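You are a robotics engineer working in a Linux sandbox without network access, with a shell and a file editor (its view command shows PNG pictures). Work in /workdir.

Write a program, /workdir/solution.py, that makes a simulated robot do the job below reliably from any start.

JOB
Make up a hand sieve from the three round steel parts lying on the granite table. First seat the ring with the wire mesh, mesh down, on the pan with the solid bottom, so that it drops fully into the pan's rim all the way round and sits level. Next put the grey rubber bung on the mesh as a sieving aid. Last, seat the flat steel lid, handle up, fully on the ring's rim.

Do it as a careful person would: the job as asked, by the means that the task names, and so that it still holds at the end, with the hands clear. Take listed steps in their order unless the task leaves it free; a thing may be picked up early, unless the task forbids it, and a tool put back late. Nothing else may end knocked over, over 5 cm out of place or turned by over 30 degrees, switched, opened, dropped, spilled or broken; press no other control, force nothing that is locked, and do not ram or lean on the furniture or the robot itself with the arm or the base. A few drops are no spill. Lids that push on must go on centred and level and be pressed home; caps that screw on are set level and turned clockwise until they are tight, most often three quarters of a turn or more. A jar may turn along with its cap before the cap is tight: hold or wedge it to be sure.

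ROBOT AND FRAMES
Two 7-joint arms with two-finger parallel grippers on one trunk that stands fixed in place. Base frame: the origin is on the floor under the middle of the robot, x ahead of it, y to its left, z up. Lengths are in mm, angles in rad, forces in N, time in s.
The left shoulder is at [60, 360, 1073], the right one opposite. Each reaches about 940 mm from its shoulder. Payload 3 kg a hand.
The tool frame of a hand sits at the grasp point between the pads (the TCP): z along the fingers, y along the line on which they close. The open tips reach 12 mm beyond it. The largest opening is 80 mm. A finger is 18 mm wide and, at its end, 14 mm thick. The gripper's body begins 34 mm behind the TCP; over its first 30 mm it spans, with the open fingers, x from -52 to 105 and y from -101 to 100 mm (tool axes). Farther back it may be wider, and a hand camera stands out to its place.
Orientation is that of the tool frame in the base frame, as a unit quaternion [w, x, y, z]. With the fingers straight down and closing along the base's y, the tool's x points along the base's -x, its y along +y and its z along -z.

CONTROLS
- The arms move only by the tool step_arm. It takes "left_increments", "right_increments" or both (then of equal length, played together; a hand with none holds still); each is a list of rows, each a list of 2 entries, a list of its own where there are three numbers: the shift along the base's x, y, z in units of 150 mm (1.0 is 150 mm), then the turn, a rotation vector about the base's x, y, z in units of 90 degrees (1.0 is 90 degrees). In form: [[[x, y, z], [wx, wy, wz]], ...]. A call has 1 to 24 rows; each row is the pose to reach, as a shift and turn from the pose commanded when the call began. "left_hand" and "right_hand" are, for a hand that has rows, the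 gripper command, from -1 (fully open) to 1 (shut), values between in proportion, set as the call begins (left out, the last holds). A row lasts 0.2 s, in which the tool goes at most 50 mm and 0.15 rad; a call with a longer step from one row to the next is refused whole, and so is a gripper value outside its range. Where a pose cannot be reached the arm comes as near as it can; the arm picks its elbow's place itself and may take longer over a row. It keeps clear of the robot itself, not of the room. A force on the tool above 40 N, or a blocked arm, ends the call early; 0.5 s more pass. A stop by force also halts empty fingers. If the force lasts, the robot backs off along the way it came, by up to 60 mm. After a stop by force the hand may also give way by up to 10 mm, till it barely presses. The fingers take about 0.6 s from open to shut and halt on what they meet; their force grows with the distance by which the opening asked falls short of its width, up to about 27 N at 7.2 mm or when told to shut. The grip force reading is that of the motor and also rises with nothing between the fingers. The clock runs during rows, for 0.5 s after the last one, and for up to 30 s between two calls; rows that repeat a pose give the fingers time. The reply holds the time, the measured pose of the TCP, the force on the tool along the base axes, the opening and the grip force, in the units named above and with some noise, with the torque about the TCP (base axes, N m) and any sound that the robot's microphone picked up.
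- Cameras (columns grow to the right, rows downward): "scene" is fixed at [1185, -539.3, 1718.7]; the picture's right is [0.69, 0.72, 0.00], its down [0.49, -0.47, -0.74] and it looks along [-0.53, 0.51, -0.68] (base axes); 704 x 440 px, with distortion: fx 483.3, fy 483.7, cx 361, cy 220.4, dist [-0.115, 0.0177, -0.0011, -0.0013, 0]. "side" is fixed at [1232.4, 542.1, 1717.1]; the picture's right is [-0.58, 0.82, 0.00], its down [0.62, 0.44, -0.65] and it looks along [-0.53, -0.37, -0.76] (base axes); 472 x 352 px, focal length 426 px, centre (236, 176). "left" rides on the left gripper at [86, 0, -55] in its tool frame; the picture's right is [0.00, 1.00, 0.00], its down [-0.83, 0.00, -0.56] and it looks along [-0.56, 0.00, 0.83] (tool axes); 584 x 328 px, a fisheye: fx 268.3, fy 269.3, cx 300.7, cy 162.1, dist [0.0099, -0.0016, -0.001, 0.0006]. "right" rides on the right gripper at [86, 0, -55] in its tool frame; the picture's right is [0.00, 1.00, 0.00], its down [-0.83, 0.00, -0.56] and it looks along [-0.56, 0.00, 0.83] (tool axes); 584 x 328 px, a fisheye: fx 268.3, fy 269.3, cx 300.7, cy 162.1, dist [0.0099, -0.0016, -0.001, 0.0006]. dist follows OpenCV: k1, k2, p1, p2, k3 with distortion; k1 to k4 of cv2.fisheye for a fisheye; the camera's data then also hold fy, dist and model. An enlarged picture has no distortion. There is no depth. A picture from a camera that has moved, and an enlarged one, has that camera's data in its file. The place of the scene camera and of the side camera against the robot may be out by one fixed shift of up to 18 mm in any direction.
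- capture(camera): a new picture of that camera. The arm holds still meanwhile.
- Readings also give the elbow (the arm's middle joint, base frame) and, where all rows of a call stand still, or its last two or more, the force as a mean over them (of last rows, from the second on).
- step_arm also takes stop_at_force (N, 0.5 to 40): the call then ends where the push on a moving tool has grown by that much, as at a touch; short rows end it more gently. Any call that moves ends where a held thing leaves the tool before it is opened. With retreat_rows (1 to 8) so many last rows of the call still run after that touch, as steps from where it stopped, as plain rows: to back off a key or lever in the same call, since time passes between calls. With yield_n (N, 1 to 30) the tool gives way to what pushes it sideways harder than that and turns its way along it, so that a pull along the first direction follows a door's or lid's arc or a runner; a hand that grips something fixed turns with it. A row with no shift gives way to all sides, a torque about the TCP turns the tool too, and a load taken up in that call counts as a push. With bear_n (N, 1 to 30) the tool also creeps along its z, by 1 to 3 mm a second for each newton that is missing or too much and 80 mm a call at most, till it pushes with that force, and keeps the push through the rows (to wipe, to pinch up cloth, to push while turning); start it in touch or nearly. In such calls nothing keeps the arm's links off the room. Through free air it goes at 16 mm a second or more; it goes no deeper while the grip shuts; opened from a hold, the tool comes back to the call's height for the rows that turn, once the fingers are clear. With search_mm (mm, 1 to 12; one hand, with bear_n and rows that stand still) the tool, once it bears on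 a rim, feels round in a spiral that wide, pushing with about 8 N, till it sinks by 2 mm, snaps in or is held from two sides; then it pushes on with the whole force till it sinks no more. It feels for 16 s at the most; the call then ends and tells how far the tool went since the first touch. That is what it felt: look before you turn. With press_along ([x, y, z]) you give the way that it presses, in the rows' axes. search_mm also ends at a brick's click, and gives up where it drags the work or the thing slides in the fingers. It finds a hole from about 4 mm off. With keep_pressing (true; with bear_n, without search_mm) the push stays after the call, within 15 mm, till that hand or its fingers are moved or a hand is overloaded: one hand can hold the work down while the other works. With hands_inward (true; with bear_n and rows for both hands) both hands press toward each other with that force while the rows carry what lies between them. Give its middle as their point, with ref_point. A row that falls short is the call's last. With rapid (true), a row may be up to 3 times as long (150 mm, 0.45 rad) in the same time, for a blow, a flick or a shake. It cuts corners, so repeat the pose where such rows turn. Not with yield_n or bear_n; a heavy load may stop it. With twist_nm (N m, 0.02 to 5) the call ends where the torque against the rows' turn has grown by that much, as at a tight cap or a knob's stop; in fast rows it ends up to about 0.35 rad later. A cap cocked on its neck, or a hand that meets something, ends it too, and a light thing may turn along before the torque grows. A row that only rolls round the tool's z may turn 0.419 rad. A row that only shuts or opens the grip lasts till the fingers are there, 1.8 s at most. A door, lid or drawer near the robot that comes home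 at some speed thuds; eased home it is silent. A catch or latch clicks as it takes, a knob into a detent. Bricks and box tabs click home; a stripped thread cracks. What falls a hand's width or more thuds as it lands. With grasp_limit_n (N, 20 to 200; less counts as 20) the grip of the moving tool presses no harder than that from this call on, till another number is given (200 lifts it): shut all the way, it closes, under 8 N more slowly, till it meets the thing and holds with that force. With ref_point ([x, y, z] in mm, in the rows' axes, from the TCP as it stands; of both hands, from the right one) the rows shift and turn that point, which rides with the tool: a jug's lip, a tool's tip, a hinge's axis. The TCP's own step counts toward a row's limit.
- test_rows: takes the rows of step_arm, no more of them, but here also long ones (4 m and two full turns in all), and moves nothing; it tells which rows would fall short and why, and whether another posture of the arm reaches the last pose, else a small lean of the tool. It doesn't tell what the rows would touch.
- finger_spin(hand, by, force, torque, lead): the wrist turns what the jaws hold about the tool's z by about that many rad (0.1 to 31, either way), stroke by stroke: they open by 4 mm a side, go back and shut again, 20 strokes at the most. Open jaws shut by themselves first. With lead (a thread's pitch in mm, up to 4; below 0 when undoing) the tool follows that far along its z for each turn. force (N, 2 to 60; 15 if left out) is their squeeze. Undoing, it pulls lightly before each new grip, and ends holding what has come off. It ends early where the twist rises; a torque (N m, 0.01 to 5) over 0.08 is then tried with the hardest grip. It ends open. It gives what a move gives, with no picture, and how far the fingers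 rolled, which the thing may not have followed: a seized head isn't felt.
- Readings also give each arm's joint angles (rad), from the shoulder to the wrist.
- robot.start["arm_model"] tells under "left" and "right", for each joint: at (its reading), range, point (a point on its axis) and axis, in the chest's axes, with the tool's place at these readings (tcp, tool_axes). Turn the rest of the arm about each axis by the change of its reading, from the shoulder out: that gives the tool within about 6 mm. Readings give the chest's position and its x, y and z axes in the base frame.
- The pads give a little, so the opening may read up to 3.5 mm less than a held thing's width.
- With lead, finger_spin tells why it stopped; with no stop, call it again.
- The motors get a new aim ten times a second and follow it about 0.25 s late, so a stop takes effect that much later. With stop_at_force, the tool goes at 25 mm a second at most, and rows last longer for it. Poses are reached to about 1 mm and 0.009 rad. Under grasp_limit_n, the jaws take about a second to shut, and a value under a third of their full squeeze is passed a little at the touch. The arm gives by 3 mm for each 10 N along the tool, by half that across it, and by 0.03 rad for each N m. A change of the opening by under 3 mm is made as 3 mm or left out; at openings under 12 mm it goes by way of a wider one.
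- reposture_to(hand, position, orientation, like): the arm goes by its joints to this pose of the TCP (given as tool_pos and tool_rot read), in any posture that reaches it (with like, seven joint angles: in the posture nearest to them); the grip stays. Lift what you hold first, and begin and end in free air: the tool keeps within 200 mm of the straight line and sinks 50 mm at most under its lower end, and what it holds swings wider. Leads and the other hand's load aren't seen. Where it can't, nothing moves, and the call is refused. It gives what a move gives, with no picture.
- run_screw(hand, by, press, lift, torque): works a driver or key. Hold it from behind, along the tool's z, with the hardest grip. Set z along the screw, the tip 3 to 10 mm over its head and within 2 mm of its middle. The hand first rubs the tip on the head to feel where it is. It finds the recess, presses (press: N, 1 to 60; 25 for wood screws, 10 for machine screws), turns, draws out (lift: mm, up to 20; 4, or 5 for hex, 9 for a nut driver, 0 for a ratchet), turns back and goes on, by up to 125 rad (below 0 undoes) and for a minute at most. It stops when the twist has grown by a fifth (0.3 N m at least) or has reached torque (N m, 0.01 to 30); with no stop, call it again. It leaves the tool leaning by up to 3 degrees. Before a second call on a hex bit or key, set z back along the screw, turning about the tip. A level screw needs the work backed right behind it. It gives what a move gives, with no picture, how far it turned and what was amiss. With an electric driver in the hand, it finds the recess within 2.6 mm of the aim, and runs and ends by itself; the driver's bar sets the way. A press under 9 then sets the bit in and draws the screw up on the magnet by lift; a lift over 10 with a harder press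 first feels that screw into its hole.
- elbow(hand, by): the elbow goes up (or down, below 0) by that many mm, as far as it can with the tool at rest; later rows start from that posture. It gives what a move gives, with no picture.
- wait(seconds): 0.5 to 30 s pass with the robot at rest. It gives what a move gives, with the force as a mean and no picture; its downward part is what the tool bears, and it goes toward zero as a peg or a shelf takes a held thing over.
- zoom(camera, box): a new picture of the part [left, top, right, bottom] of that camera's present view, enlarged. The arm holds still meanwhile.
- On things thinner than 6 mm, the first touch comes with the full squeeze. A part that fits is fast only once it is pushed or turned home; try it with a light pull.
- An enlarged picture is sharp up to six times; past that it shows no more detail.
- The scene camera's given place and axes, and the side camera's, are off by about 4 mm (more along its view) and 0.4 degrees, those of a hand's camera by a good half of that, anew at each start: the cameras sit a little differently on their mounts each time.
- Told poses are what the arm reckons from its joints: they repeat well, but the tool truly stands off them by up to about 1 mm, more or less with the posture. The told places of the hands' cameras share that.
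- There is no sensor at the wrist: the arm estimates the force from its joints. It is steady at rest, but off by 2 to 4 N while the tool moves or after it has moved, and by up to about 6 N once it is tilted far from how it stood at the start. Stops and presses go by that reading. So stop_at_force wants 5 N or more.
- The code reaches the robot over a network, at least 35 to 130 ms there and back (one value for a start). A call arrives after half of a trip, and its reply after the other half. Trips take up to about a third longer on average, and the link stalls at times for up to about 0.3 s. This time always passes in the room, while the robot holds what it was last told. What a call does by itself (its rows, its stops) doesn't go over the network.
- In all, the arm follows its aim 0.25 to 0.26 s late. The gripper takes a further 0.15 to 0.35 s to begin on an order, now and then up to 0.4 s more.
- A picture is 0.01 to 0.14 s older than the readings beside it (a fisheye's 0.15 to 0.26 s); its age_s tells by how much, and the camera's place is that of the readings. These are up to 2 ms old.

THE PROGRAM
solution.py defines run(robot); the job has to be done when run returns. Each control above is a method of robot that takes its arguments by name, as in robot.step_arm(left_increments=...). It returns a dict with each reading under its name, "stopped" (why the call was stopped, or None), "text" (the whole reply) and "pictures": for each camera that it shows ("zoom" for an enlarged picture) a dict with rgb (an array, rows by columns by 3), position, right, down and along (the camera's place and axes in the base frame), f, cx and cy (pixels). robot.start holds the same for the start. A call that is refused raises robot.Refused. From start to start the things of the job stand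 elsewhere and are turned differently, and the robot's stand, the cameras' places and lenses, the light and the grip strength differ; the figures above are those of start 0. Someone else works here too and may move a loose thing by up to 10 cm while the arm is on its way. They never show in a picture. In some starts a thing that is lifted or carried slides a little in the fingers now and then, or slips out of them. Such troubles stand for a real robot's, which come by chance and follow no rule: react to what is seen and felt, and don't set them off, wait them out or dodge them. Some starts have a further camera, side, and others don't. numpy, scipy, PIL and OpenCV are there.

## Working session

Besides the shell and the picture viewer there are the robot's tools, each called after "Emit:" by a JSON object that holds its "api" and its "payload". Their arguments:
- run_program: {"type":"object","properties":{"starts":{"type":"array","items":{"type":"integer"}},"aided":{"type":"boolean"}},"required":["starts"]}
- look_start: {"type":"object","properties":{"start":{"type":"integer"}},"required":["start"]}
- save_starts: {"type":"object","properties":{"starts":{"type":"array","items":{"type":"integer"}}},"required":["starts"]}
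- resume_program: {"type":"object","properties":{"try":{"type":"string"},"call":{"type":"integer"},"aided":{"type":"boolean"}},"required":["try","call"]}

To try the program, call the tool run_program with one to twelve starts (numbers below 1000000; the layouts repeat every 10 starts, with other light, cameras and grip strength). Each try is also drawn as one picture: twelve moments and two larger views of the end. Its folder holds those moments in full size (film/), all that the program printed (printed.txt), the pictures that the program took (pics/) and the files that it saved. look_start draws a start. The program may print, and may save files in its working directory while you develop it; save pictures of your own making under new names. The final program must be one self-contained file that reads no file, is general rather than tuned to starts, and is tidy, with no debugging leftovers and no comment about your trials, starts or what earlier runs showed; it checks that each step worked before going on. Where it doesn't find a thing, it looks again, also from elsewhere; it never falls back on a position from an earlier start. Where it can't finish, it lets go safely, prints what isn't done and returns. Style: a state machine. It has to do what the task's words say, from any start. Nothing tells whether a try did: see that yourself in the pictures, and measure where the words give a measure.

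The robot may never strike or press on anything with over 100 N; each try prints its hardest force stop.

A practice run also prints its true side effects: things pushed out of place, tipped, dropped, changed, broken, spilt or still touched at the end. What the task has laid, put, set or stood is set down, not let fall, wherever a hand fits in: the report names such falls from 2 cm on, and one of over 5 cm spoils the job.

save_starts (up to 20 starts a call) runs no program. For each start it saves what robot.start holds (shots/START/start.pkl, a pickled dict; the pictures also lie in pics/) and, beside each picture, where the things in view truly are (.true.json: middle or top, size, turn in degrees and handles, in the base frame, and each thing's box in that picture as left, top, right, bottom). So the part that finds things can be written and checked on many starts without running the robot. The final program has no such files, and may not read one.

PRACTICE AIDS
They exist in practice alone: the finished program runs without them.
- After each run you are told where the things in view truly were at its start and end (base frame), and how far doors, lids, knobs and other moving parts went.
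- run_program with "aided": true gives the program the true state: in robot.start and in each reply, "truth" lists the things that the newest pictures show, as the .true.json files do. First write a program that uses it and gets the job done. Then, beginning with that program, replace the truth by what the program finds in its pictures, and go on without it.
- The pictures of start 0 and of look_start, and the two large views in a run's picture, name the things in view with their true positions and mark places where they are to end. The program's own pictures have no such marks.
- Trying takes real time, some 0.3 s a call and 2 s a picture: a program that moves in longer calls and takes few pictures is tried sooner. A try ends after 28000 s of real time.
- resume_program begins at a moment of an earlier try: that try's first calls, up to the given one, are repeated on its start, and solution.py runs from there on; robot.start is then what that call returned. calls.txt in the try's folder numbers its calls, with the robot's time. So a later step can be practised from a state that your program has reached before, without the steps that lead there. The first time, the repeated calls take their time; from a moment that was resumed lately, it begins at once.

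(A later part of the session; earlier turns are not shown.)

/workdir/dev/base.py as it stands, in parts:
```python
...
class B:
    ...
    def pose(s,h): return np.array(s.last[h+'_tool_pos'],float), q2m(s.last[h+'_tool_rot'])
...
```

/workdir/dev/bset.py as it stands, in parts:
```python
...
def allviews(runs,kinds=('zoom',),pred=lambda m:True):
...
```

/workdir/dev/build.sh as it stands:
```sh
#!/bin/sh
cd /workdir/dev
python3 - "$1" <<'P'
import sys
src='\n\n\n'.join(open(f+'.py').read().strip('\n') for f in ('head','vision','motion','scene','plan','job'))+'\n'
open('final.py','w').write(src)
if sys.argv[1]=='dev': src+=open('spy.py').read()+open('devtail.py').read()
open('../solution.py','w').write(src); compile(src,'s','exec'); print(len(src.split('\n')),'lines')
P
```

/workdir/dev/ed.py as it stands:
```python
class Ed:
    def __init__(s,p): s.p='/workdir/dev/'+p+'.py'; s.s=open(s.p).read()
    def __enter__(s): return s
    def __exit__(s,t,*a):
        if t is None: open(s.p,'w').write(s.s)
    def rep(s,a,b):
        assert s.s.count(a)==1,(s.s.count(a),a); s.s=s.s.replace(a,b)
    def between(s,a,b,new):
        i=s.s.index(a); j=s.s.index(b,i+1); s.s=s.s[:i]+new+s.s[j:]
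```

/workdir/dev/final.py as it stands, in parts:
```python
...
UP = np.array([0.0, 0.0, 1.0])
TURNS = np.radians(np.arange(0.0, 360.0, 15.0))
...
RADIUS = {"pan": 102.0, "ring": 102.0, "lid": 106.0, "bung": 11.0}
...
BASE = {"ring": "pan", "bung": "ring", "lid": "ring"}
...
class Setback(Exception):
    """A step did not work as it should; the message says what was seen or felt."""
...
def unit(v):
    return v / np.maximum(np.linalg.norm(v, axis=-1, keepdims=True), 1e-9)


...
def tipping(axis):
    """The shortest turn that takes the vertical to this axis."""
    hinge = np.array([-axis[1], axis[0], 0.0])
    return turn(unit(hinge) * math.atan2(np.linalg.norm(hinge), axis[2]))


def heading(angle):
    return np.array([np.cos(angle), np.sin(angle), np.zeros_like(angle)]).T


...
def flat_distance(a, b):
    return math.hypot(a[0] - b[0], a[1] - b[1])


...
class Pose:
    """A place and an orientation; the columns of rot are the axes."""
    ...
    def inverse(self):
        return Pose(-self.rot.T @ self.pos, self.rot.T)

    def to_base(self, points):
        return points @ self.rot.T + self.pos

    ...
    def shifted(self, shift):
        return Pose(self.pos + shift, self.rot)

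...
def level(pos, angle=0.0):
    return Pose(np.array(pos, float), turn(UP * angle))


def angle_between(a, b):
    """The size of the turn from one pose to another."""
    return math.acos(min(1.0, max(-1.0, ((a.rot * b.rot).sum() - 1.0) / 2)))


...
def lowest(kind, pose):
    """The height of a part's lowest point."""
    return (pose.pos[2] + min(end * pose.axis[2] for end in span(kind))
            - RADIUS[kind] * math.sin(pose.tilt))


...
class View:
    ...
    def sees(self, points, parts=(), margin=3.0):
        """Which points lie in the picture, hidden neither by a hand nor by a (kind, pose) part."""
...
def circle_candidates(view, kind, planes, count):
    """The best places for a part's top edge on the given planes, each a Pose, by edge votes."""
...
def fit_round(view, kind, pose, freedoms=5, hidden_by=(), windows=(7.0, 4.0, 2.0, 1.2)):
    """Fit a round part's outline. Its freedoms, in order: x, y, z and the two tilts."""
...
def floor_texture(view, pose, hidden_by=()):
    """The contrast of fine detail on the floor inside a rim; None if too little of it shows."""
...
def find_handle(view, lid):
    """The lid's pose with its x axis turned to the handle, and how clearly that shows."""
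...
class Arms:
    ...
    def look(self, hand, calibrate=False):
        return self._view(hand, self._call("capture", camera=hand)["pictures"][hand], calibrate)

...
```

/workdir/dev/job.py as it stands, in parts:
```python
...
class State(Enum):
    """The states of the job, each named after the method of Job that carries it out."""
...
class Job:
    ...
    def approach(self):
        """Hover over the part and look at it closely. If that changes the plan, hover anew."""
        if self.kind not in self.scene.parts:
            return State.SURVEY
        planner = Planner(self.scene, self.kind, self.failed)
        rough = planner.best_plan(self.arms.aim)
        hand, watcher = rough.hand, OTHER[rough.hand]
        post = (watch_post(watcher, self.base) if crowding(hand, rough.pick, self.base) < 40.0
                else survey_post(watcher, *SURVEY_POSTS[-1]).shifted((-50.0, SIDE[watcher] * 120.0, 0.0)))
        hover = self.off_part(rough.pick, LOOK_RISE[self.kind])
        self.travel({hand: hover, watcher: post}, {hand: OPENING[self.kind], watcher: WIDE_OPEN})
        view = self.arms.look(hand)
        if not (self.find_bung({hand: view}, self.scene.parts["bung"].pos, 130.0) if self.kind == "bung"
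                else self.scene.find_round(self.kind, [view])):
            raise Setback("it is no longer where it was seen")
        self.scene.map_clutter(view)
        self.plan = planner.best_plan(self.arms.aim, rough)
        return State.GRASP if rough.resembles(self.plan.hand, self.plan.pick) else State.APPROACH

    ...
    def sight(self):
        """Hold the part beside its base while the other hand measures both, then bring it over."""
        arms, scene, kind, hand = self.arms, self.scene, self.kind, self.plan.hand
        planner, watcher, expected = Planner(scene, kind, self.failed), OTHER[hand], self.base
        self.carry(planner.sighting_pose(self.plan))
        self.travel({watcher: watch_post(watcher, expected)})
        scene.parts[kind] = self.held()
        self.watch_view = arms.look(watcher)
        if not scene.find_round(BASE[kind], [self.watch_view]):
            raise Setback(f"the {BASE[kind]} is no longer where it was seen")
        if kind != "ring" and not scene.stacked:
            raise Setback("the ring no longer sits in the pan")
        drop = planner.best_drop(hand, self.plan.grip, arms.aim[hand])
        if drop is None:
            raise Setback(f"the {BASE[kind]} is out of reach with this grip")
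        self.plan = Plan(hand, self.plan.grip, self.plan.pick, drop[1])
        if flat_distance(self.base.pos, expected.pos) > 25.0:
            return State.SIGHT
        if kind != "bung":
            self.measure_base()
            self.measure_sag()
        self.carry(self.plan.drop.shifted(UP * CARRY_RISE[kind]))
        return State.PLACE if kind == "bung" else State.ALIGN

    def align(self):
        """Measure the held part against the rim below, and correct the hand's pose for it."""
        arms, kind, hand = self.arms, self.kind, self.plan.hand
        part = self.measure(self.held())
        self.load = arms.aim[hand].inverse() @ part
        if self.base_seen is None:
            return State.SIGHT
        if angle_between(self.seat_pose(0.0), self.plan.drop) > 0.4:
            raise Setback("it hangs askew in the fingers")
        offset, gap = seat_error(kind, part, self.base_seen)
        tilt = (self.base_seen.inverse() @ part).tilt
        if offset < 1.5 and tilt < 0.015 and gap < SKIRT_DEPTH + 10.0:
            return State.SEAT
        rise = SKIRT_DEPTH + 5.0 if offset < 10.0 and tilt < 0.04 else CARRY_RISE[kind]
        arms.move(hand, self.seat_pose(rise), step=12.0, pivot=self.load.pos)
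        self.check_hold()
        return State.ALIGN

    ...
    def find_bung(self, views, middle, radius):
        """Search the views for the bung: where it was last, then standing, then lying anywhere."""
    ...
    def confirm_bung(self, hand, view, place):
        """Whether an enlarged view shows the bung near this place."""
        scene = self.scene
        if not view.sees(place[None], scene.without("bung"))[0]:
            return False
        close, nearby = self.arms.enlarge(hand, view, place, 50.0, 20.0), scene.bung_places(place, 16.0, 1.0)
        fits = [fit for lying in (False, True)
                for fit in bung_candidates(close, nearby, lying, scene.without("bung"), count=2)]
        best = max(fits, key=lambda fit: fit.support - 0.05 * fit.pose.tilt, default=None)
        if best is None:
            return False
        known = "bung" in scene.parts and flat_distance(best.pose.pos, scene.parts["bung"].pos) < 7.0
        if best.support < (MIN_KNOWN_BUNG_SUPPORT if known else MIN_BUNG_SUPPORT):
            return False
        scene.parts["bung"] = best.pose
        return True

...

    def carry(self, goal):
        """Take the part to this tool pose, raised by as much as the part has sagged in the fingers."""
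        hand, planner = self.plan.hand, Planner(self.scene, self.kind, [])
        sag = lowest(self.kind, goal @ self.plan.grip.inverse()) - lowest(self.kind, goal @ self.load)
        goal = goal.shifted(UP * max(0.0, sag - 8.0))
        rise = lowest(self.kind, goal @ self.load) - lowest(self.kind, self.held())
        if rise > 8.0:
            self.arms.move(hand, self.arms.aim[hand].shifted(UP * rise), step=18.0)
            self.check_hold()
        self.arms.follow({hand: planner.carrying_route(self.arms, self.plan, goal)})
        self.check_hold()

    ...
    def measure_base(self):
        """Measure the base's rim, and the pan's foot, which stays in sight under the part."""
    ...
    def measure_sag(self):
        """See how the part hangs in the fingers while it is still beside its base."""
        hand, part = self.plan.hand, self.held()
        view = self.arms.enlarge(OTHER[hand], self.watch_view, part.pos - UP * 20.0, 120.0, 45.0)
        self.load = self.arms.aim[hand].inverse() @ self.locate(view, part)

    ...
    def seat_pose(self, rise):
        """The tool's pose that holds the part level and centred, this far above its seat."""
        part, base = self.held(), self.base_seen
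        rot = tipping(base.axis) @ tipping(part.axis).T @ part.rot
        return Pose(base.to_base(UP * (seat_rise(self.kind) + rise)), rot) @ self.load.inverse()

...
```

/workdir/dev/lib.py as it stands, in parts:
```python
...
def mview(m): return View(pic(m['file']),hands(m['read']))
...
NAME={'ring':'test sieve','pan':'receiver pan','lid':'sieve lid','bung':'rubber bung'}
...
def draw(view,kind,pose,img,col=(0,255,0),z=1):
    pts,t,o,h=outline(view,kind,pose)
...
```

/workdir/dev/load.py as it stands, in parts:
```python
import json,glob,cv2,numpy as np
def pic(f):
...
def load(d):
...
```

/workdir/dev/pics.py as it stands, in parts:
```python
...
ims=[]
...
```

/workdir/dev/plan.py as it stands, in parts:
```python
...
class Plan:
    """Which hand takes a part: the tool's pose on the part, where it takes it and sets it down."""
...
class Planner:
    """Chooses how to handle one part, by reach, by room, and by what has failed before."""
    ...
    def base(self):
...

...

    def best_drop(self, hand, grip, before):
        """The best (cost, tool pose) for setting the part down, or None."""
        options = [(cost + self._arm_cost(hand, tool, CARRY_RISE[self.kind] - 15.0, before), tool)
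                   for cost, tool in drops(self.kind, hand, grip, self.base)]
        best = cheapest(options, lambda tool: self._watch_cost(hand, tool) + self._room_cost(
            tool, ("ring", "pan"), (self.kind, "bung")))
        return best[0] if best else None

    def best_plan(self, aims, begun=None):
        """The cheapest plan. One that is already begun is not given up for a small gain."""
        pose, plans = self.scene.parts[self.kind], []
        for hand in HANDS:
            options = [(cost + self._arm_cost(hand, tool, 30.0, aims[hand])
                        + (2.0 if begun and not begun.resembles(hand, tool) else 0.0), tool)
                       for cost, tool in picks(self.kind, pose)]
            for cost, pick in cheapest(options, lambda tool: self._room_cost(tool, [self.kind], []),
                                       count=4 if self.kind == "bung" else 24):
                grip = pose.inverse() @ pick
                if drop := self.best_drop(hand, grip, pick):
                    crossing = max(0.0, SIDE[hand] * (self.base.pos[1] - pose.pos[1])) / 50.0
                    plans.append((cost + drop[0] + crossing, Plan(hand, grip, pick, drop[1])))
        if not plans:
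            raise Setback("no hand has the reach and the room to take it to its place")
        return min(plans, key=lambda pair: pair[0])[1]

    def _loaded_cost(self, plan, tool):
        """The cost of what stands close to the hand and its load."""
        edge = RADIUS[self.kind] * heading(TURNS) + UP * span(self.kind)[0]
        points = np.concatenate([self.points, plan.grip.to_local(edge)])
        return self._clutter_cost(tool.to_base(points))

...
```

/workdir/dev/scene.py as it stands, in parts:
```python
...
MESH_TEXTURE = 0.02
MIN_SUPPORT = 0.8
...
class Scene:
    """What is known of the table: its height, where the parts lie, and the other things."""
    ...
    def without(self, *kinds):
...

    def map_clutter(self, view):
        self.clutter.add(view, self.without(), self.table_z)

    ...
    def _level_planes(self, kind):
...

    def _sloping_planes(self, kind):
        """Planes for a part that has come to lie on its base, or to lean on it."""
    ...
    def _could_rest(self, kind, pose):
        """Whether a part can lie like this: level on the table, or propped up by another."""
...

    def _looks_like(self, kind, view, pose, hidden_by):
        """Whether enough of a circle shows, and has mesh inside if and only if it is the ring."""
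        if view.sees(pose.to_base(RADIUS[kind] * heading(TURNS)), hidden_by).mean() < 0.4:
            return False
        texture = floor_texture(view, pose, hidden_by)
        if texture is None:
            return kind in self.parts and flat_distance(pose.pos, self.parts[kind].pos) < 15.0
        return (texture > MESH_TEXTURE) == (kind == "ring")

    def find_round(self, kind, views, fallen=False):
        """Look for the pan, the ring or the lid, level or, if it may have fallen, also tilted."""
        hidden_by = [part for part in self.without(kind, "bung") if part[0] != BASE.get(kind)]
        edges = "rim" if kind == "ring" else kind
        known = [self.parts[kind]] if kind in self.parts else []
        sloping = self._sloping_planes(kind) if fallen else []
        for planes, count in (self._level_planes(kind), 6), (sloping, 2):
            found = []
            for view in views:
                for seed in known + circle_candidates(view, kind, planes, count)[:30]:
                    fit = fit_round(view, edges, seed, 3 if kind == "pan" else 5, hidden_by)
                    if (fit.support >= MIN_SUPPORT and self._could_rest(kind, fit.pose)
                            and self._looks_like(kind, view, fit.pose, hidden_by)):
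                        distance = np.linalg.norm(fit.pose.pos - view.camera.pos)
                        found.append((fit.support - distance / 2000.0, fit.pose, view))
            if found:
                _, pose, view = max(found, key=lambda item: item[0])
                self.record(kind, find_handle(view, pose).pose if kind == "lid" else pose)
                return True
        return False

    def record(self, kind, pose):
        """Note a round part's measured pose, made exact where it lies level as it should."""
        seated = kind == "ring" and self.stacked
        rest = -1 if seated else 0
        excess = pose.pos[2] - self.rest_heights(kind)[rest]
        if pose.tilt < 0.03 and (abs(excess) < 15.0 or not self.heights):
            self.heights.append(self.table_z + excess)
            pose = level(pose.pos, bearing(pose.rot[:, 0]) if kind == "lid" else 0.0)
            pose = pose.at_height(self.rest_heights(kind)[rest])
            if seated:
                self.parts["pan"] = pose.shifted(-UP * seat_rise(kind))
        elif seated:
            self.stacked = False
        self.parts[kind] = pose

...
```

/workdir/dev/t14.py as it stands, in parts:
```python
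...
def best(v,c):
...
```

```bash
cd /workdir; grep -n "== lid" -A400 runs/020_start33/log.txt | grep -E "==|scene|plan|refit|measured|SETB|right n" | sed -n 1,75p | cut -c1-190; cd dev; python3 pics.py a.png 2 600 20s20:25,26,28,29
```

```text
154:== lid.approach
156-#72 t128.0 right n24 [779.1, -456.6, 1052.2] [0.054, -0.678, 0.732, 0.051] F[-0.9, -0.1, 1.0] w25.9 g0.0 q1.239,-1.691 
158-#73 t129.4 right n4 [779.1, -456.4, 1005.8] [0.054, -0.678, 0.732, 0.051] F[0.0, -0.1, 1.8] w25.9 g0.1 q1.319,-1.703 
160-   scene z870.1 pan(768.9,51.6,930.1|0.0,0.0) lid(722.2,-415.1,882.1|0.0,0.0) ring(768.9,51.6,982.1|0.0,0.0) bung(729.9,33.6,946.1|0.0,0.0)
161-   plan right (783.9,-447.5,894.1|0.0,0.0) (719.1,2.9,998.1|0.0,0.0) roll55,-89
162:== lid.grasp
163-#75 t132.1 right n6 [783.8, -447.1, 939.4] [-0.001, 0.724, -0.69, -0.001] F[-1.0, 1.7, 2.9] w25.9 g0.0 q1.386,-1.731 
164-#76 t134.3 right n8 [784.0, -447.6, 900.6] [-0.001, 0.724, -0.69, -0.001] F[-1.5, 1.4, 2.9] w25.9 g0.1 q1.405,-1.73 
165-#77 t136.9 right n11 [784.3, -447.2, 894.0] [-0.001, 0.724, -0.69, -0.001] F[-1.2, 0.2, 3.6] w25.9 g0.0 q1.407,-1.73 stopped in row 10 (right hand): the force on the tool changed by as m
166-#78 t137.8 right n1 [783.8, -447.3, 895.0] [-0.001, 0.724, -0.69, -0.001] F[-1.1, 0.1, 2.3] w25.9 g0.0 q1.407,-1.73 
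167-#79 t139.9 right n4 [783.7, -447.5, 895.3] [-0.001, 0.725, -0.689, -0.002] F[-0.6, -0.9, 2.5] w3.8 g41.6 q1.405,-1.733 
168:== lid.sight
169-#80 t143.1 right n13 [784.6, -447.5, 1041.4] [-0.002, 0.724, -0.69, -0.003] F[0.0, 1.4, -2.0] w3.8 g40.7 q1.248,-1.73 
170-#81 t148.2 right n22 [696.7, -225.1, 1040.9] [-0.001, 0.13, 0.992, 0.001] F[-0.4, -0.8, -0.9] w3.8 g40.7 q1.695,0.45 
174-   refit 0.48 (729.9,-180.5,1044.6|-5.8,-22.1) from (746.1,-176.4,1029.1|-0.0,0.0)
175-SETBACK it does not show where it should be
176-#85 capture scene pic38 setback sieve[767, 52, 952]t0 bung[726, 21, 947]t0 lid[680, -159, 1028]t5 pan[767, 52, 900]t0
177:== lid.recover
178-#86 t154.0 right n19 [784.0, -447.3, 1041.4] [-0.001, 0.724, -0.69, 0.0] F[-0.3, 1.5, -0.9] w3.8 g41.3 q1.257,-1.712 
179-#87 t159.4 right n24 [784.6, -448.1, 952.7] [0.001, 0.727, -0.687, -0.002] F[-1.5, 1.6, 1.1] w3.8 g41.1 q1.365,-1.716 
180-#88 t163.6 right n18 [783.8, -447.3, 895.9] [0.004, 0.726, -0.688, 0.0] F[-0.9, 1.2, -0.8] w3.8 g41.1 q1.405,-1.717 stopped in row 18 (right hand): the force on the tool changed by as mu
181-#89 t165.5 right n4 [783.9, -447.2, 896.0] [0.004, 0.726, -0.688, 0.0] F[-0.8, 1.2, 1.2] w25.5 g0.1 q1.405,-1.717 
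182-#90 t167.1 right n5 [783.5, -447.1, 955.9] [0.004, 0.726, -0.688, 0.0] F[-0.3, 0.3, 2.1] w25.5 g0.0 q1.37,-1.719 
183:== lid.survey
185-#91 t172.6 right n24 [665.0, -392.9, 1175.9] [-0.115, -0.197, 0.973, -0.026] F[-0.5, 1.5, 1.9] w79.8 g0.1 q1.36,-0.431 
190-   scene z870.1 pan(769.8,46.7,930.1|0.0,0.0) ring(769.8,46.7,982.1|0.0,0.0) bung(729.9,33.6,946.1|0.0,0.0) lid(725.4,-485.9,882.1|0.0,0.0)
191:== lid.approach
193-#94 t180.7 right n24 [786.6, -519.8, 1050.8] [0.002, 0.695, 0.719, -0.002] F[-1.5, 0.9, 1.9] w26.6 g0.0 q1.115,1.225 
195-#95 t182.1 right n4 [787.0, -519.2, 1004.1] [0.001, 0.695, 0.719, -0.003] F[-0.6, -0.7, 1.7] w26.6 g0.1 q1.208,1.218 
197-   scene z870.1 pan(769.8,46.7,930.1|0.0,0.0) ring(769.8,46.7,982.1|0.0,0.0) bung(729.9,33.6,946.1|0.0,0.0) lid(724.0,-483.4,882.1|0.0,0.0)
198-   plan right (785.3,-516.8,894.1|0.0,0.0) (720.0,-2.1,998.1|0.0,0.0) roll-121,92
199:== lid.grasp
200-#97 t184.3 right n4 [785.3, -517.0, 939.3] [0.001, 0.695, 0.719, -0.003] F[-0.7, 1.3, 2.2] w26.6 g0.0 q1.297,1.21 
201-#98 t186.6 right n8 [785.2, -517.3, 900.1] [0.001, 0.695, 0.719, -0.003] F[-0.6, 0.4, 2.8] w26.6 g0.0 q1.318,1.203 
202-#99 t189.0 right n11 [785.6, -517.3, 894.1] [0.001, 0.695, 0.719, -0.003] F[-1.4, -0.1, 3.0] w26.2 g0.1 q1.318,1.201 stopped in row 9 (right hand): the force on the tool changed by as mu
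203-#100 t189.9 right n1 [785.7, -517.5, 895.2] [0.001, 0.695, 0.719, -0.003] F[-1.2, -0.3, 1.8] w26.6 g0.1 q1.318,1.201 
204-#101 t191.7 right n4 [785.7, -517.6, 895.7] [0.002, 0.694, 0.72, -0.002] F[-1.6, 0.1, 2.4] w3.8 g40.8 q1.318,1.199 
205:== lid.sight
206-#102 t195.0 right n13 [786.4, -517.9, 1041.2] [0.0, 0.695, 0.719, -0.002] F[-0.9, 2.0, -2.1] w3.8 g41.1 q1.141,1.229 
207-#103 t200.6 right n24 [665.8, -240.1, 1040.9] [0.001, -0.596, 0.803, 0.001] F[0.4, 0.7, -0.2] w3.8 g41.0 q1.841,-1.056 
208-#104 t204.2 right n15 [699.7, -230.2, 1040.5] [0.0, 0.991, -0.133, 0.003] F[-1.6, 1.5, -0.2] w3.8 g40.7 q1.691,-2.601 
212-   refit 0.96 (748.4,-178.1,1026.0|8.0,-2.0) from (750.1,-181.3,1029.1|0.0,-0.0)
213-#108 t207.6 right n9 [708.0, -127.5, 1040.7] [0.001, 0.992, -0.13, 0.0] F[0.9, 0.0, -1.7] w3.8 g41.3 q1.504,-2.442 
214-#109 t209.4 right n4 [707.8, -127.5, 1040.9] [0.0, 0.992, -0.13, 0.0] F[0.0, 0.2, 1.0] w25.5 g0.1 q1.504,-2.44 
215-SETBACK injected drop at 0.44
216-#110 capture scene pic45 setback sieve[767, 53, 952]t0 bung[726, 22, 947]t0 lid[760, -132, 939]t37 pan[767, 52, 900]t0
217:== lid.recover
218-#111 t211.1 right n4 [707.8, -127.5, 1040.9] [0.001, 0.992, -0.13, 0.0] F[0.0, 0.2, 0.9] w25.5 g0.0 q1.504,-2.44 
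219-#112 t212.7 right n5 [708.0, -127.6, 1100.9] [0.001, 0.992, -0.13, 0.0] F[-0.1, 1.9, 0.1] w25.5 g0.1 q1.389,-2.45 
220:== lid.survey
222-#113 t218.2 right n24 [688.1, -189.3, 1154.4] [-0.172, -0.261, 0.949, -0.047] F[0.2, 1.5, 2.0] w79.8 g0.2 q0.834,-0.264 
224-#114 t220.2 right n7 [669.5, -206.6, 1163.1] [-0.221, 0.0, 0.975, -0.002] F[0.3, 1.5, 1.4] w79.8 g0.1 q0.813,0.234 
229-   scene z870.1 pan(769.1,52.9,930.1|0.0,0.0) ring(769.1,52.9,982.1|0.0,0.0) bung(729.9,33.6,946.1|0.0,0.0) lid(758.9,-129.1,935.1|3.7,-34.0)
230:== lid.approach
232-#117 t228.2 right n18 [726.5, -248.9, 1000.7] [-0.042, 0.022, 0.95, 0.31] F[1.2, -0.4, 1.5] w25.9 g0.1 q1.599,-0.248 
234-   scene z870.1 pan(769.1,52.9,930.1|0.0,0.0) ring(769.1,52.9,982.1|0.0,0.0) bung(729.9,33.6,946.1|0.0,0.0) lid(758.9,-128.4,936.0|3.6,-34.2)
235-   plan right (720.1,-183.0,913.2|-3.6,34.2) (719.3,4.1,998.1|-0.0,-0.0) roll-63,-89
236:== lid.grasp
237-#119 t230.3 right n4 [722.5, -209.8, 948.6] [-0.044, 0.023, 0.948, 0.314] F[0.0, -2.7, 0.1] w25.9 g0.0 q1.646,-0.271 
238-#120 t232.6 right n8 [720.2, -186.7, 917.8] [-0.044, 0.023, 0.948, 0.314] F[0.9, -0.9, 2.0] w25.9 g0.0 q1.655,-0.279 
239-#121 t235.5 right n11 [720.1, -181.0, 909.7] [-0.043, 0.024, 0.949, 0.312] F[-0.6, -3.9, 4.3] w25.9 g0.1 q1.658,-0.278 
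240-#122 t236.3 right n1 [720.1, -180.9, 909.7] [-0.043, 0.024, 0.949, 0.312] F[-0.7, -3.9, 4.3] w25.9 g0.2 q1.658,-0.278 
241-#123 t238.2 right n4 [719.7, -180.0, 909.1] [-0.042, 0.027, 0.949, 0.311] F[-0.5, -3.1, 2.3] w3.8 g40.8 q1.662,-0.274 
242:== lid.sight
243-#124 t241.4 right n13 [719.7, -179.5, 1066.6] [-0.043, 0.024, 0.948, 0.314] F[-0.7, -0.5, -4.0] w3.8 g41.0 q1.564,-0.093 
244-#125 t244.3 right n11 [709.1, -223.4, 1040.2] [-0.001, 0.132, 0.991, 0.0] F[-0.9, 0.3, -1.1] w3.8 g41.0 q1.634,0.44 
248-   refit 0.95 (760.5,-179.2,1032.4|-11.2,3.4) from (758.9,-175.1,1029.1|0.0,0.0)
249-#129 t246.3 right n2 [708.5, -223.5, 1051.3] [-0.001, 0.132, 0.991, 0.0] F[-1.7, 2.0, -2.0] w3.8 g41.0 q1.621,0.442 
250-#130 t249.7 right n14 [716.5, 6.9, 1050.5] [-0.001, 0.132, 0.991, 0.0] F[0.1, -2.0, -1.4] w3.8 g40.5 q1.047,0.763 
251-   scene z870.1 pan(766.9,55.3,930.1|0.0,0.0) ring(766.9,55.3,982.1|0.0,0.0) bung(729.9,33.6,946.1|0.0,0.0) lid(758.9,-175.1,1029.1|0.0,0.0)
252:== lid.align
254-   measured (767.4,54.1,1043.6|-11.0,3.4) expected (768.5,51.2,1042.6|-11.2,3.4) base (767.5,55.2,982.5|0.0,-0.1) off0.9 gap77.4
255-#132 t251.4 right n4 [707.3, 0.3, 1043.7] [-0.102, 0.13, 0.986, 0.018] F[0.1, 1.3, -0.7] w3.8 g40.5 q0.813,0.73 
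256:== lid.align
258-   measured (755.7,48.4,1030.4|0.1,-0.3) expected (755.6,48.4,1029.5|0.0,-0.1) base (767.5,55.2,982.5|0.0,-0.1) off13.6 gap44.2
```

View /workdir/v/a.png

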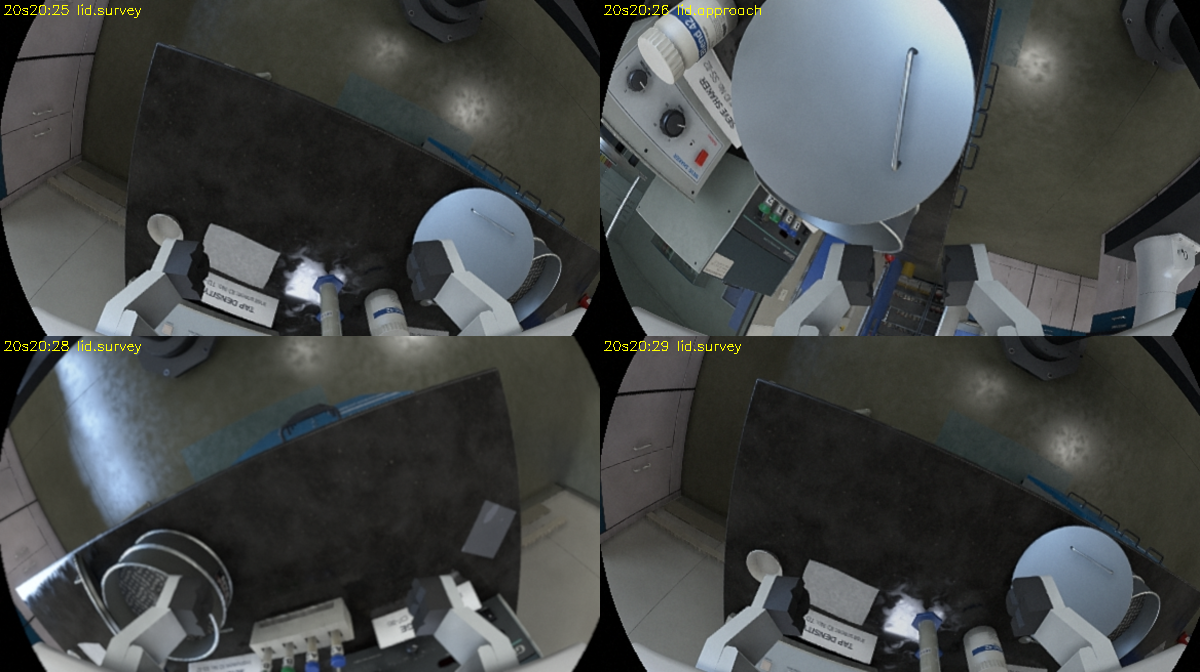

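```bash
cd /workdir/dev; cat > t15.py <<'E'
from lib import *
M=load('20s20')
sc=Scene(); sc.heights=[870.]; sc.stacked=True
sc.parts={'ring':level([777.9,88.4,982.]),'pan':level([777.9,88.4,930.]),'bung':level([770.8,100.4,945.9])}
v=mview(M[28]); v.camera=v.camera.shifted(v.camera.rot@np.array([-.8,.3,.6]))
img=cv2.resize(cv2.imread(M[28]['file']),None,fx=3,fy=3,interpolation=cv2.INTER_CUBIC)
for seed in [sc.parts['ring']]+circle_candidates(v,'ring',sc._level_planes('ring'),6):
    f=fit_round(v,'rim',seed,5,[])
    if f.support>.5:
        ok=f.support>=.8 and sc._could_rest('ring',f.pose)
        print(f.pose.pos.round(),round(f.pose.tilt,2),round(f.support,2),ok,v.sees(f.pose.to_base(102*heading(TURNS))).mean(),floor_texture(v,f.pose))
        if f.support>=.8: draw(v,'rim',f.pose,img,(0,255,0) if f.pose.pos[2]>960 else (0,0,255),3)
cv2.imwrite('/workdir/v/a.png',img[450:,:900])
E
python3 t15.py
```

```text
[779.  88. 982.] 0.01 0.97 True 0.4166666666666667 0.04730823636054993
[779.  88. 982.] 0.01 0.97 True 0.4166666666666667 0.04728473722934723
[778.  90. 934.] 0.01 0.73 False 0.4583333333333333 0.05816613882780075
[767. 100. 909.] 0.09 0.69 False 0.6666666666666666 0.08016976714134216
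[775.  97. 905.] 0.12 0.76 False 0.6666666666666666 0.07509244233369827
[771. 103. 971.] 0.23 0.51 False 0.5 0.05550733953714371
```

View /workdir/v/a.png

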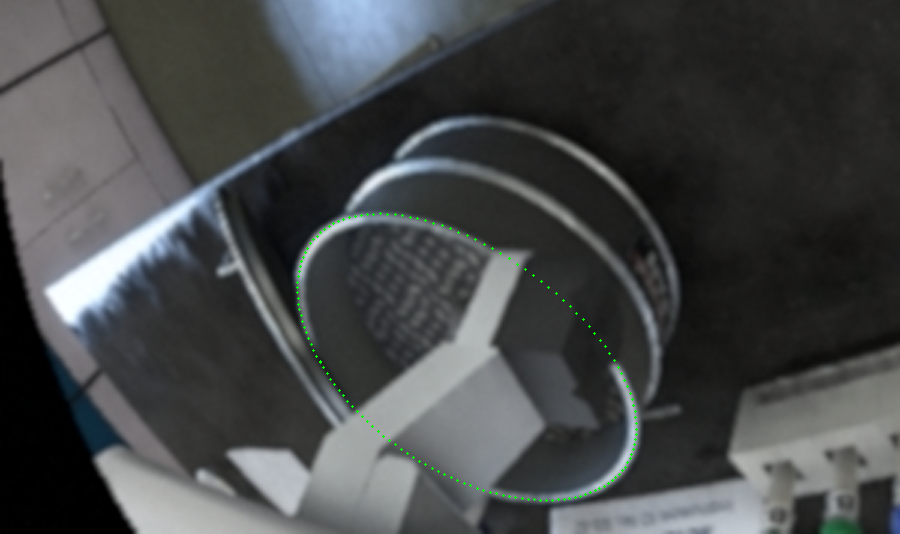

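```bash
cd /workdir/dev; cat > t15.py <<'E'
from bset import *
M=load('20s20')
sc=Scene(); sc.heights=[870.]; sc.stacked=True
sc.parts={'ring':level([777.9,88.4,982.]),'pan':level([777.9,88.4,930.]),'bung':level([770.8,100.4,945.9])}
v=mview(M[29]); v.camera=v.camera.shifted(v.camera.rot@np.array([.7,0,2.8]))
sc.find_round('lid',[v],True); hb=[('lid',sc.parts['lid'])]
img=cv2.resize(cv2.imread(M[29]['file']),None,fx=3,fy=3,interpolation=cv2.INTER_CUBIC)
for seed in [sc.parts['ring']]+circle_candidates(v,'ring',sc._level_planes('ring'),6):
    f=fit_round(v,'rim',seed,5,hb)
    if f.support>.5:
        ok=f.support>=.8 and sc._could_rest('ring',f.pose)
        print(f.pose.pos.round(),round(f.pose.tilt,2),round(f.support,2),ok,v.sees(f.pose.to_base(102*heading(TURNS)),hb).mean(),floor_texture(v,f.pose,hb))
        if f.support>=.8: draw(v,'rim',f.pose,img,(0,255,0) if f.pose.pos[2]>960 else (0,0,255),3)
cv2.imwrite('/workdir/v/a.png',img[450:,1050:])
res={}
for d,i,m,v in allviews([16,18,19,20],('capture',),lambda m:m['tag']=='ring.survey'):
    if i>1: continue
    for k in ('ring','pan','lid'):
        t=m['truth'].get(NAME[k])
        if t:
            p=level(np.array(t['centre'])+UP*(30 if k!='lid' else -4))
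            res.setdefault((d,k),[]).append(round(v.sees(p.to_base(102*heading(TURNS))).mean(),2))
for k in ('ring','pan','lid'): print(k,sorted(max(x) for (d,kk),x in res.items() if kk==k))
E
python3 t15.py
```

```text
[778.  98. 980.] 0.01 1.0 True 0.3333333333333333 None
ring [np.float64(0.79), np.float64(0.83), np.float64(0.83), np.float64(0.83), np.float64(0.83), np.float64(0.83), np.float64(0.83), np.float64(0.83), np.float64(0.83), np.float64(0.96), np.float64(1.0), np.float64(1.0), np.float64(1.0), np.float64(1.0), np.float64(1.0), np.float64(1.0), np.float64(1.0), np.float64(1.0), np.float64(1.0), np.float64(1.0), np.float64(1.0), np.float64(1.0), np.float64(1.0), np.float64(1.0), np.float64(1.0)]
pan [np.float64(0.79), np.float64(0.79), np.float64(0.79), np.float64(0.79), np.float64(0.79), np.float64(0.79), np.float64(0.79), np.float64(0.79), np.float64(0.79), np.float64(0.79), np.float64(0.79), np.float64(0.79), np.float64(0.79), np.float64(0.83), np.float64(0.83), np.float64(0.83), np.float64(0.88), np.float64(0.92), np.float64(0.92), np.float64(0.96), np.float64(1.0), np.float64(1.0), np.float64(1.0), np.float64(1.0), np.float64(1.0)]
lid [np.float64(1.0), np.float64(1.0), np.float64(1.0), np.float64(1.0), np.float64(1.0), np.float64(1.0), np.float64(1.0), np.float64(1.0), np.float64(1.0), np.float64(1.0), np.float64(1.0), np.float64(1.0), np.float64(1.0), np.float64(1.0), np.float64(1.0), np.float64(1.0), np.float64(1.0), np.float64(1.0), np.float64(1.0), np.float64(1.0), np.float64(1.0), np.float64(1.0), np.float64(1.0), np.float64(1.0), np.float64(1.0)]
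```

View /workdir/v/a.png

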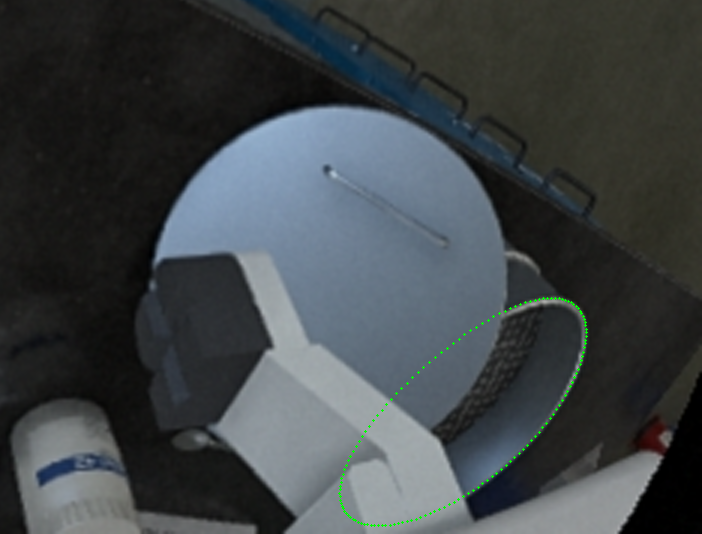

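```bash
cd /workdir/dev; python3 - <<'E'
from ed import Ed
with Ed('scene') as e:
    e.between("    def _looks_like","    def record",'''    def _looks_like(self, kind, view, pose, hidden_by):
        """Whether a circle has mesh inside if and only if it is the ring.

        One that is partly hidden can only bear out what is known already.
        """
        shown = view.sees(pose.to_base(RADIUS[kind] * heading(TURNS)), hidden_by).mean()
        texture = floor_texture(view, pose, hidden_by)
        if texture is None or shown < 0.6:
            return shown > 0.4 and self.is_known_at(kind, pose.pos, 15.0)
        return (texture > MESH_TEXTURE) == (kind == "ring")

    def find_round(self, kind, views, fallen=False):
        """Look for the pan, the ring or the lid, level or, if it may have fallen, also tilted."""
        hidden_by = [part for part in self.without(kind, "bung") if part[0] != BASE.get(kind)]
        edges, freedoms = "rim" if kind == "ring" else kind, 3 if kind == "pan" else 5
        known = [self.parts[kind]] if kind in self.parts else []
        sloping = known + self._sloping_planes(kind) if fallen else []
        for planes, count in (self._level_planes(kind), 6), (sloping, 2):
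            found = []
            for view in views:
                for seed in known + circle_candidates(view, kind, planes, count)[:30]:
                    fit = fit_round(view, edges, seed, freedoms, hidden_by)
                    if (fit.support >= MIN_SUPPORT and self._could_rest(kind, fit.pose)
                            and self._looks_like(kind, view, fit.pose, hidden_by)):
                        distance = np.linalg.norm(fit.pose.pos - view.camera.pos)
                        found.append((fit.support - distance / 2000.0, fit.pose, view))
            if found:
                _, pose, view = max(found, key=lambda item: item[0])
                self.record(kind, find_handle(view, pose).pose if kind == "lid" else pose)
                return True
        return False

''')
    e.rep('''    def map_clutter(self''','''    def is_known_at(self, kind, place, tolerance):
        return kind in self.parts and flat_distance(place, self.parts[kind].pos) < tolerance

    def map_clutter(self''')
with Ed('job') as e:
    e.rep('''        known = "bung" in scene.parts and flat_distance(best.pose.pos, scene.parts["bung"].pos) < 7.0
''','''        known = scene.is_known_at("bung", best.pose.pos, 7.0)
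''')
    e.between("        view = self.arms.look(hand)\n        if not (self.find","        self.scene.map_clutter(view)\n        self.plan",'''        view, expected = self.arms.look(hand), self.scene.parts[self.kind]
        if not (self.find_bung({hand: view}, expected.pos, 130.0) if self.kind == "bung"
                else self.scene.find_round(self.kind, [view], fallen=expected.tilt > 0.03)):
            raise Setback("it is no longer where it was seen")
''')
    e.between("        drop = planner.best_drop(hand","        self.carry(self.plan.drop.shifted",'''        moved = flat_distance(self.base.pos, expected.pos) > 25.0
        if kind != "bung" and not moved:
            self.measure_base()
            self.measure_sag()
        self.plan = planner.revised_plan(self.plan, self.load.inverse(), arms.aim[hand])
        if moved:
            return State.SIGHT
''')
    e.rep('''        if self.base_seen is None:
            return State.SIGHT
        if angle_between(self.seat_pose(0.0), self.plan.drop) > 0.4:
            raise Setback("it hangs askew in the fingers")
''','''        if self.base_seen is None or angle_between(self.load.inverse(), self.plan.grip) > 0.12:
            return State.SIGHT
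''')
    e.between("    def carry(self, goal)","        rise = lowest(",'''    def carry(self, goal):
        """Take the part to this tool pose, or as far above it as keeps it clear of its base."""
        hand, planner = self.plan.hand, Planner(self.scene, self.kind, [])
        clearance = lowest(self.kind, goal @ self.load) - self.base.pos[2]
        goal = goal.shifted(UP * max(0.0, 25.0 - clearance))
''')
with Ed('plan') as e:
    e.rep('''    def _loaded_cost''','''    def revised_plan(self, plan, grip, before):
        """The plan, with the set-down chosen anew for the grip that the hand turned out to have."""
        drop = self._best_drop(plan.hand, grip, before)
        if drop is None:
            raise Setback("as it hangs in the fingers, it cannot be brought to its place")
        return Plan(plan.hand, grip, plan.pick, drop[1])

    def _loaded_cost''')
    e.rep("    def best_drop(","    def _best_drop(")
    e.rep("self.best_drop(hand, grip, pick)","self._best_drop(hand, grip, pick)")
E
sh build.sh dev; cat > t15.py <<'E'
from bset import *
M=load('20s20')
sc=Scene(); sc.heights=[870.]; sc.stacked=True
sc.parts={'ring':level([777.9,88.4,982.]),'pan':level([777.9,88.4,930.]),'bung':level([770.8,100.4,945.9])}
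for i in (25,26):
    v=mview(M[i]); v.camera=v.camera.shifted(v.camera.rot@np.array([.7,0,2.8]))
    t=time.time(); print(sc.find_round('lid',[v],True),sc.parts['lid'].pos,sc.parts['lid'].axis,time.time()-t)
E
python3 t15.py
```

```text
1551 linesTraceback (most recent call last):
  File "/workdir/dev/t15.py", line 7, in <module>
    t=time.time(); print(sc.find_round('lid',[v],True),sc.parts['lid'].pos,sc.parts['lid'].axis,time.time()-t)
                                                       ~~~~~~~~^^^^^^^
KeyError: 'lid'
```

```bash
cd /workdir/dev; cat > t15.py <<'E'
from bset import *
M=load('20s20')
sc=Scene(); sc.heights=[870.]; sc.stacked=True
sc.parts={'ring':level([777.9,88.4,982.]),'pan':level([777.9,88.4,930.]),'bung':level([770.8,100.4,945.9])}
sc.parts['lid']=Pose(np.array([737.8,-78.2,950.5]),tipping(unit(np.array([-.314,-.52,.794]))))
for i in (26,):
    v=mview(M[i]); v.camera=v.camera.shifted(v.camera.rot@np.array([.7,0,2.8]))
    t=time.time(); print(sc.find_round('lid',[v],True),sc.parts['lid'].pos,sc.parts['lid'].axis,time.time()-t)
    f=fit_round(v,'lid',sc.parts['lid']); print(f.support,f.pose.pos,f.pose.axis,sc._could_rest('lid',f.pose),v.sees(f.pose.to_base(106*heading(TURNS))).mean(),floor_texture(v,f.pose),lowest('lid',f.pose))
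E
python3 t15.py
```

```text
True [742.2182675  -72.66194799 941.20961078] [-0.1098261  -0.61586165  0.78016194] 0.6237823963165283
0.9272727272727272 [742.08841056 -73.24497239 940.99196318] [-0.10896623 -0.62138129  0.7758941 ] True 0.7083333333333334 0.003557179355993867 864.8097369249008
```

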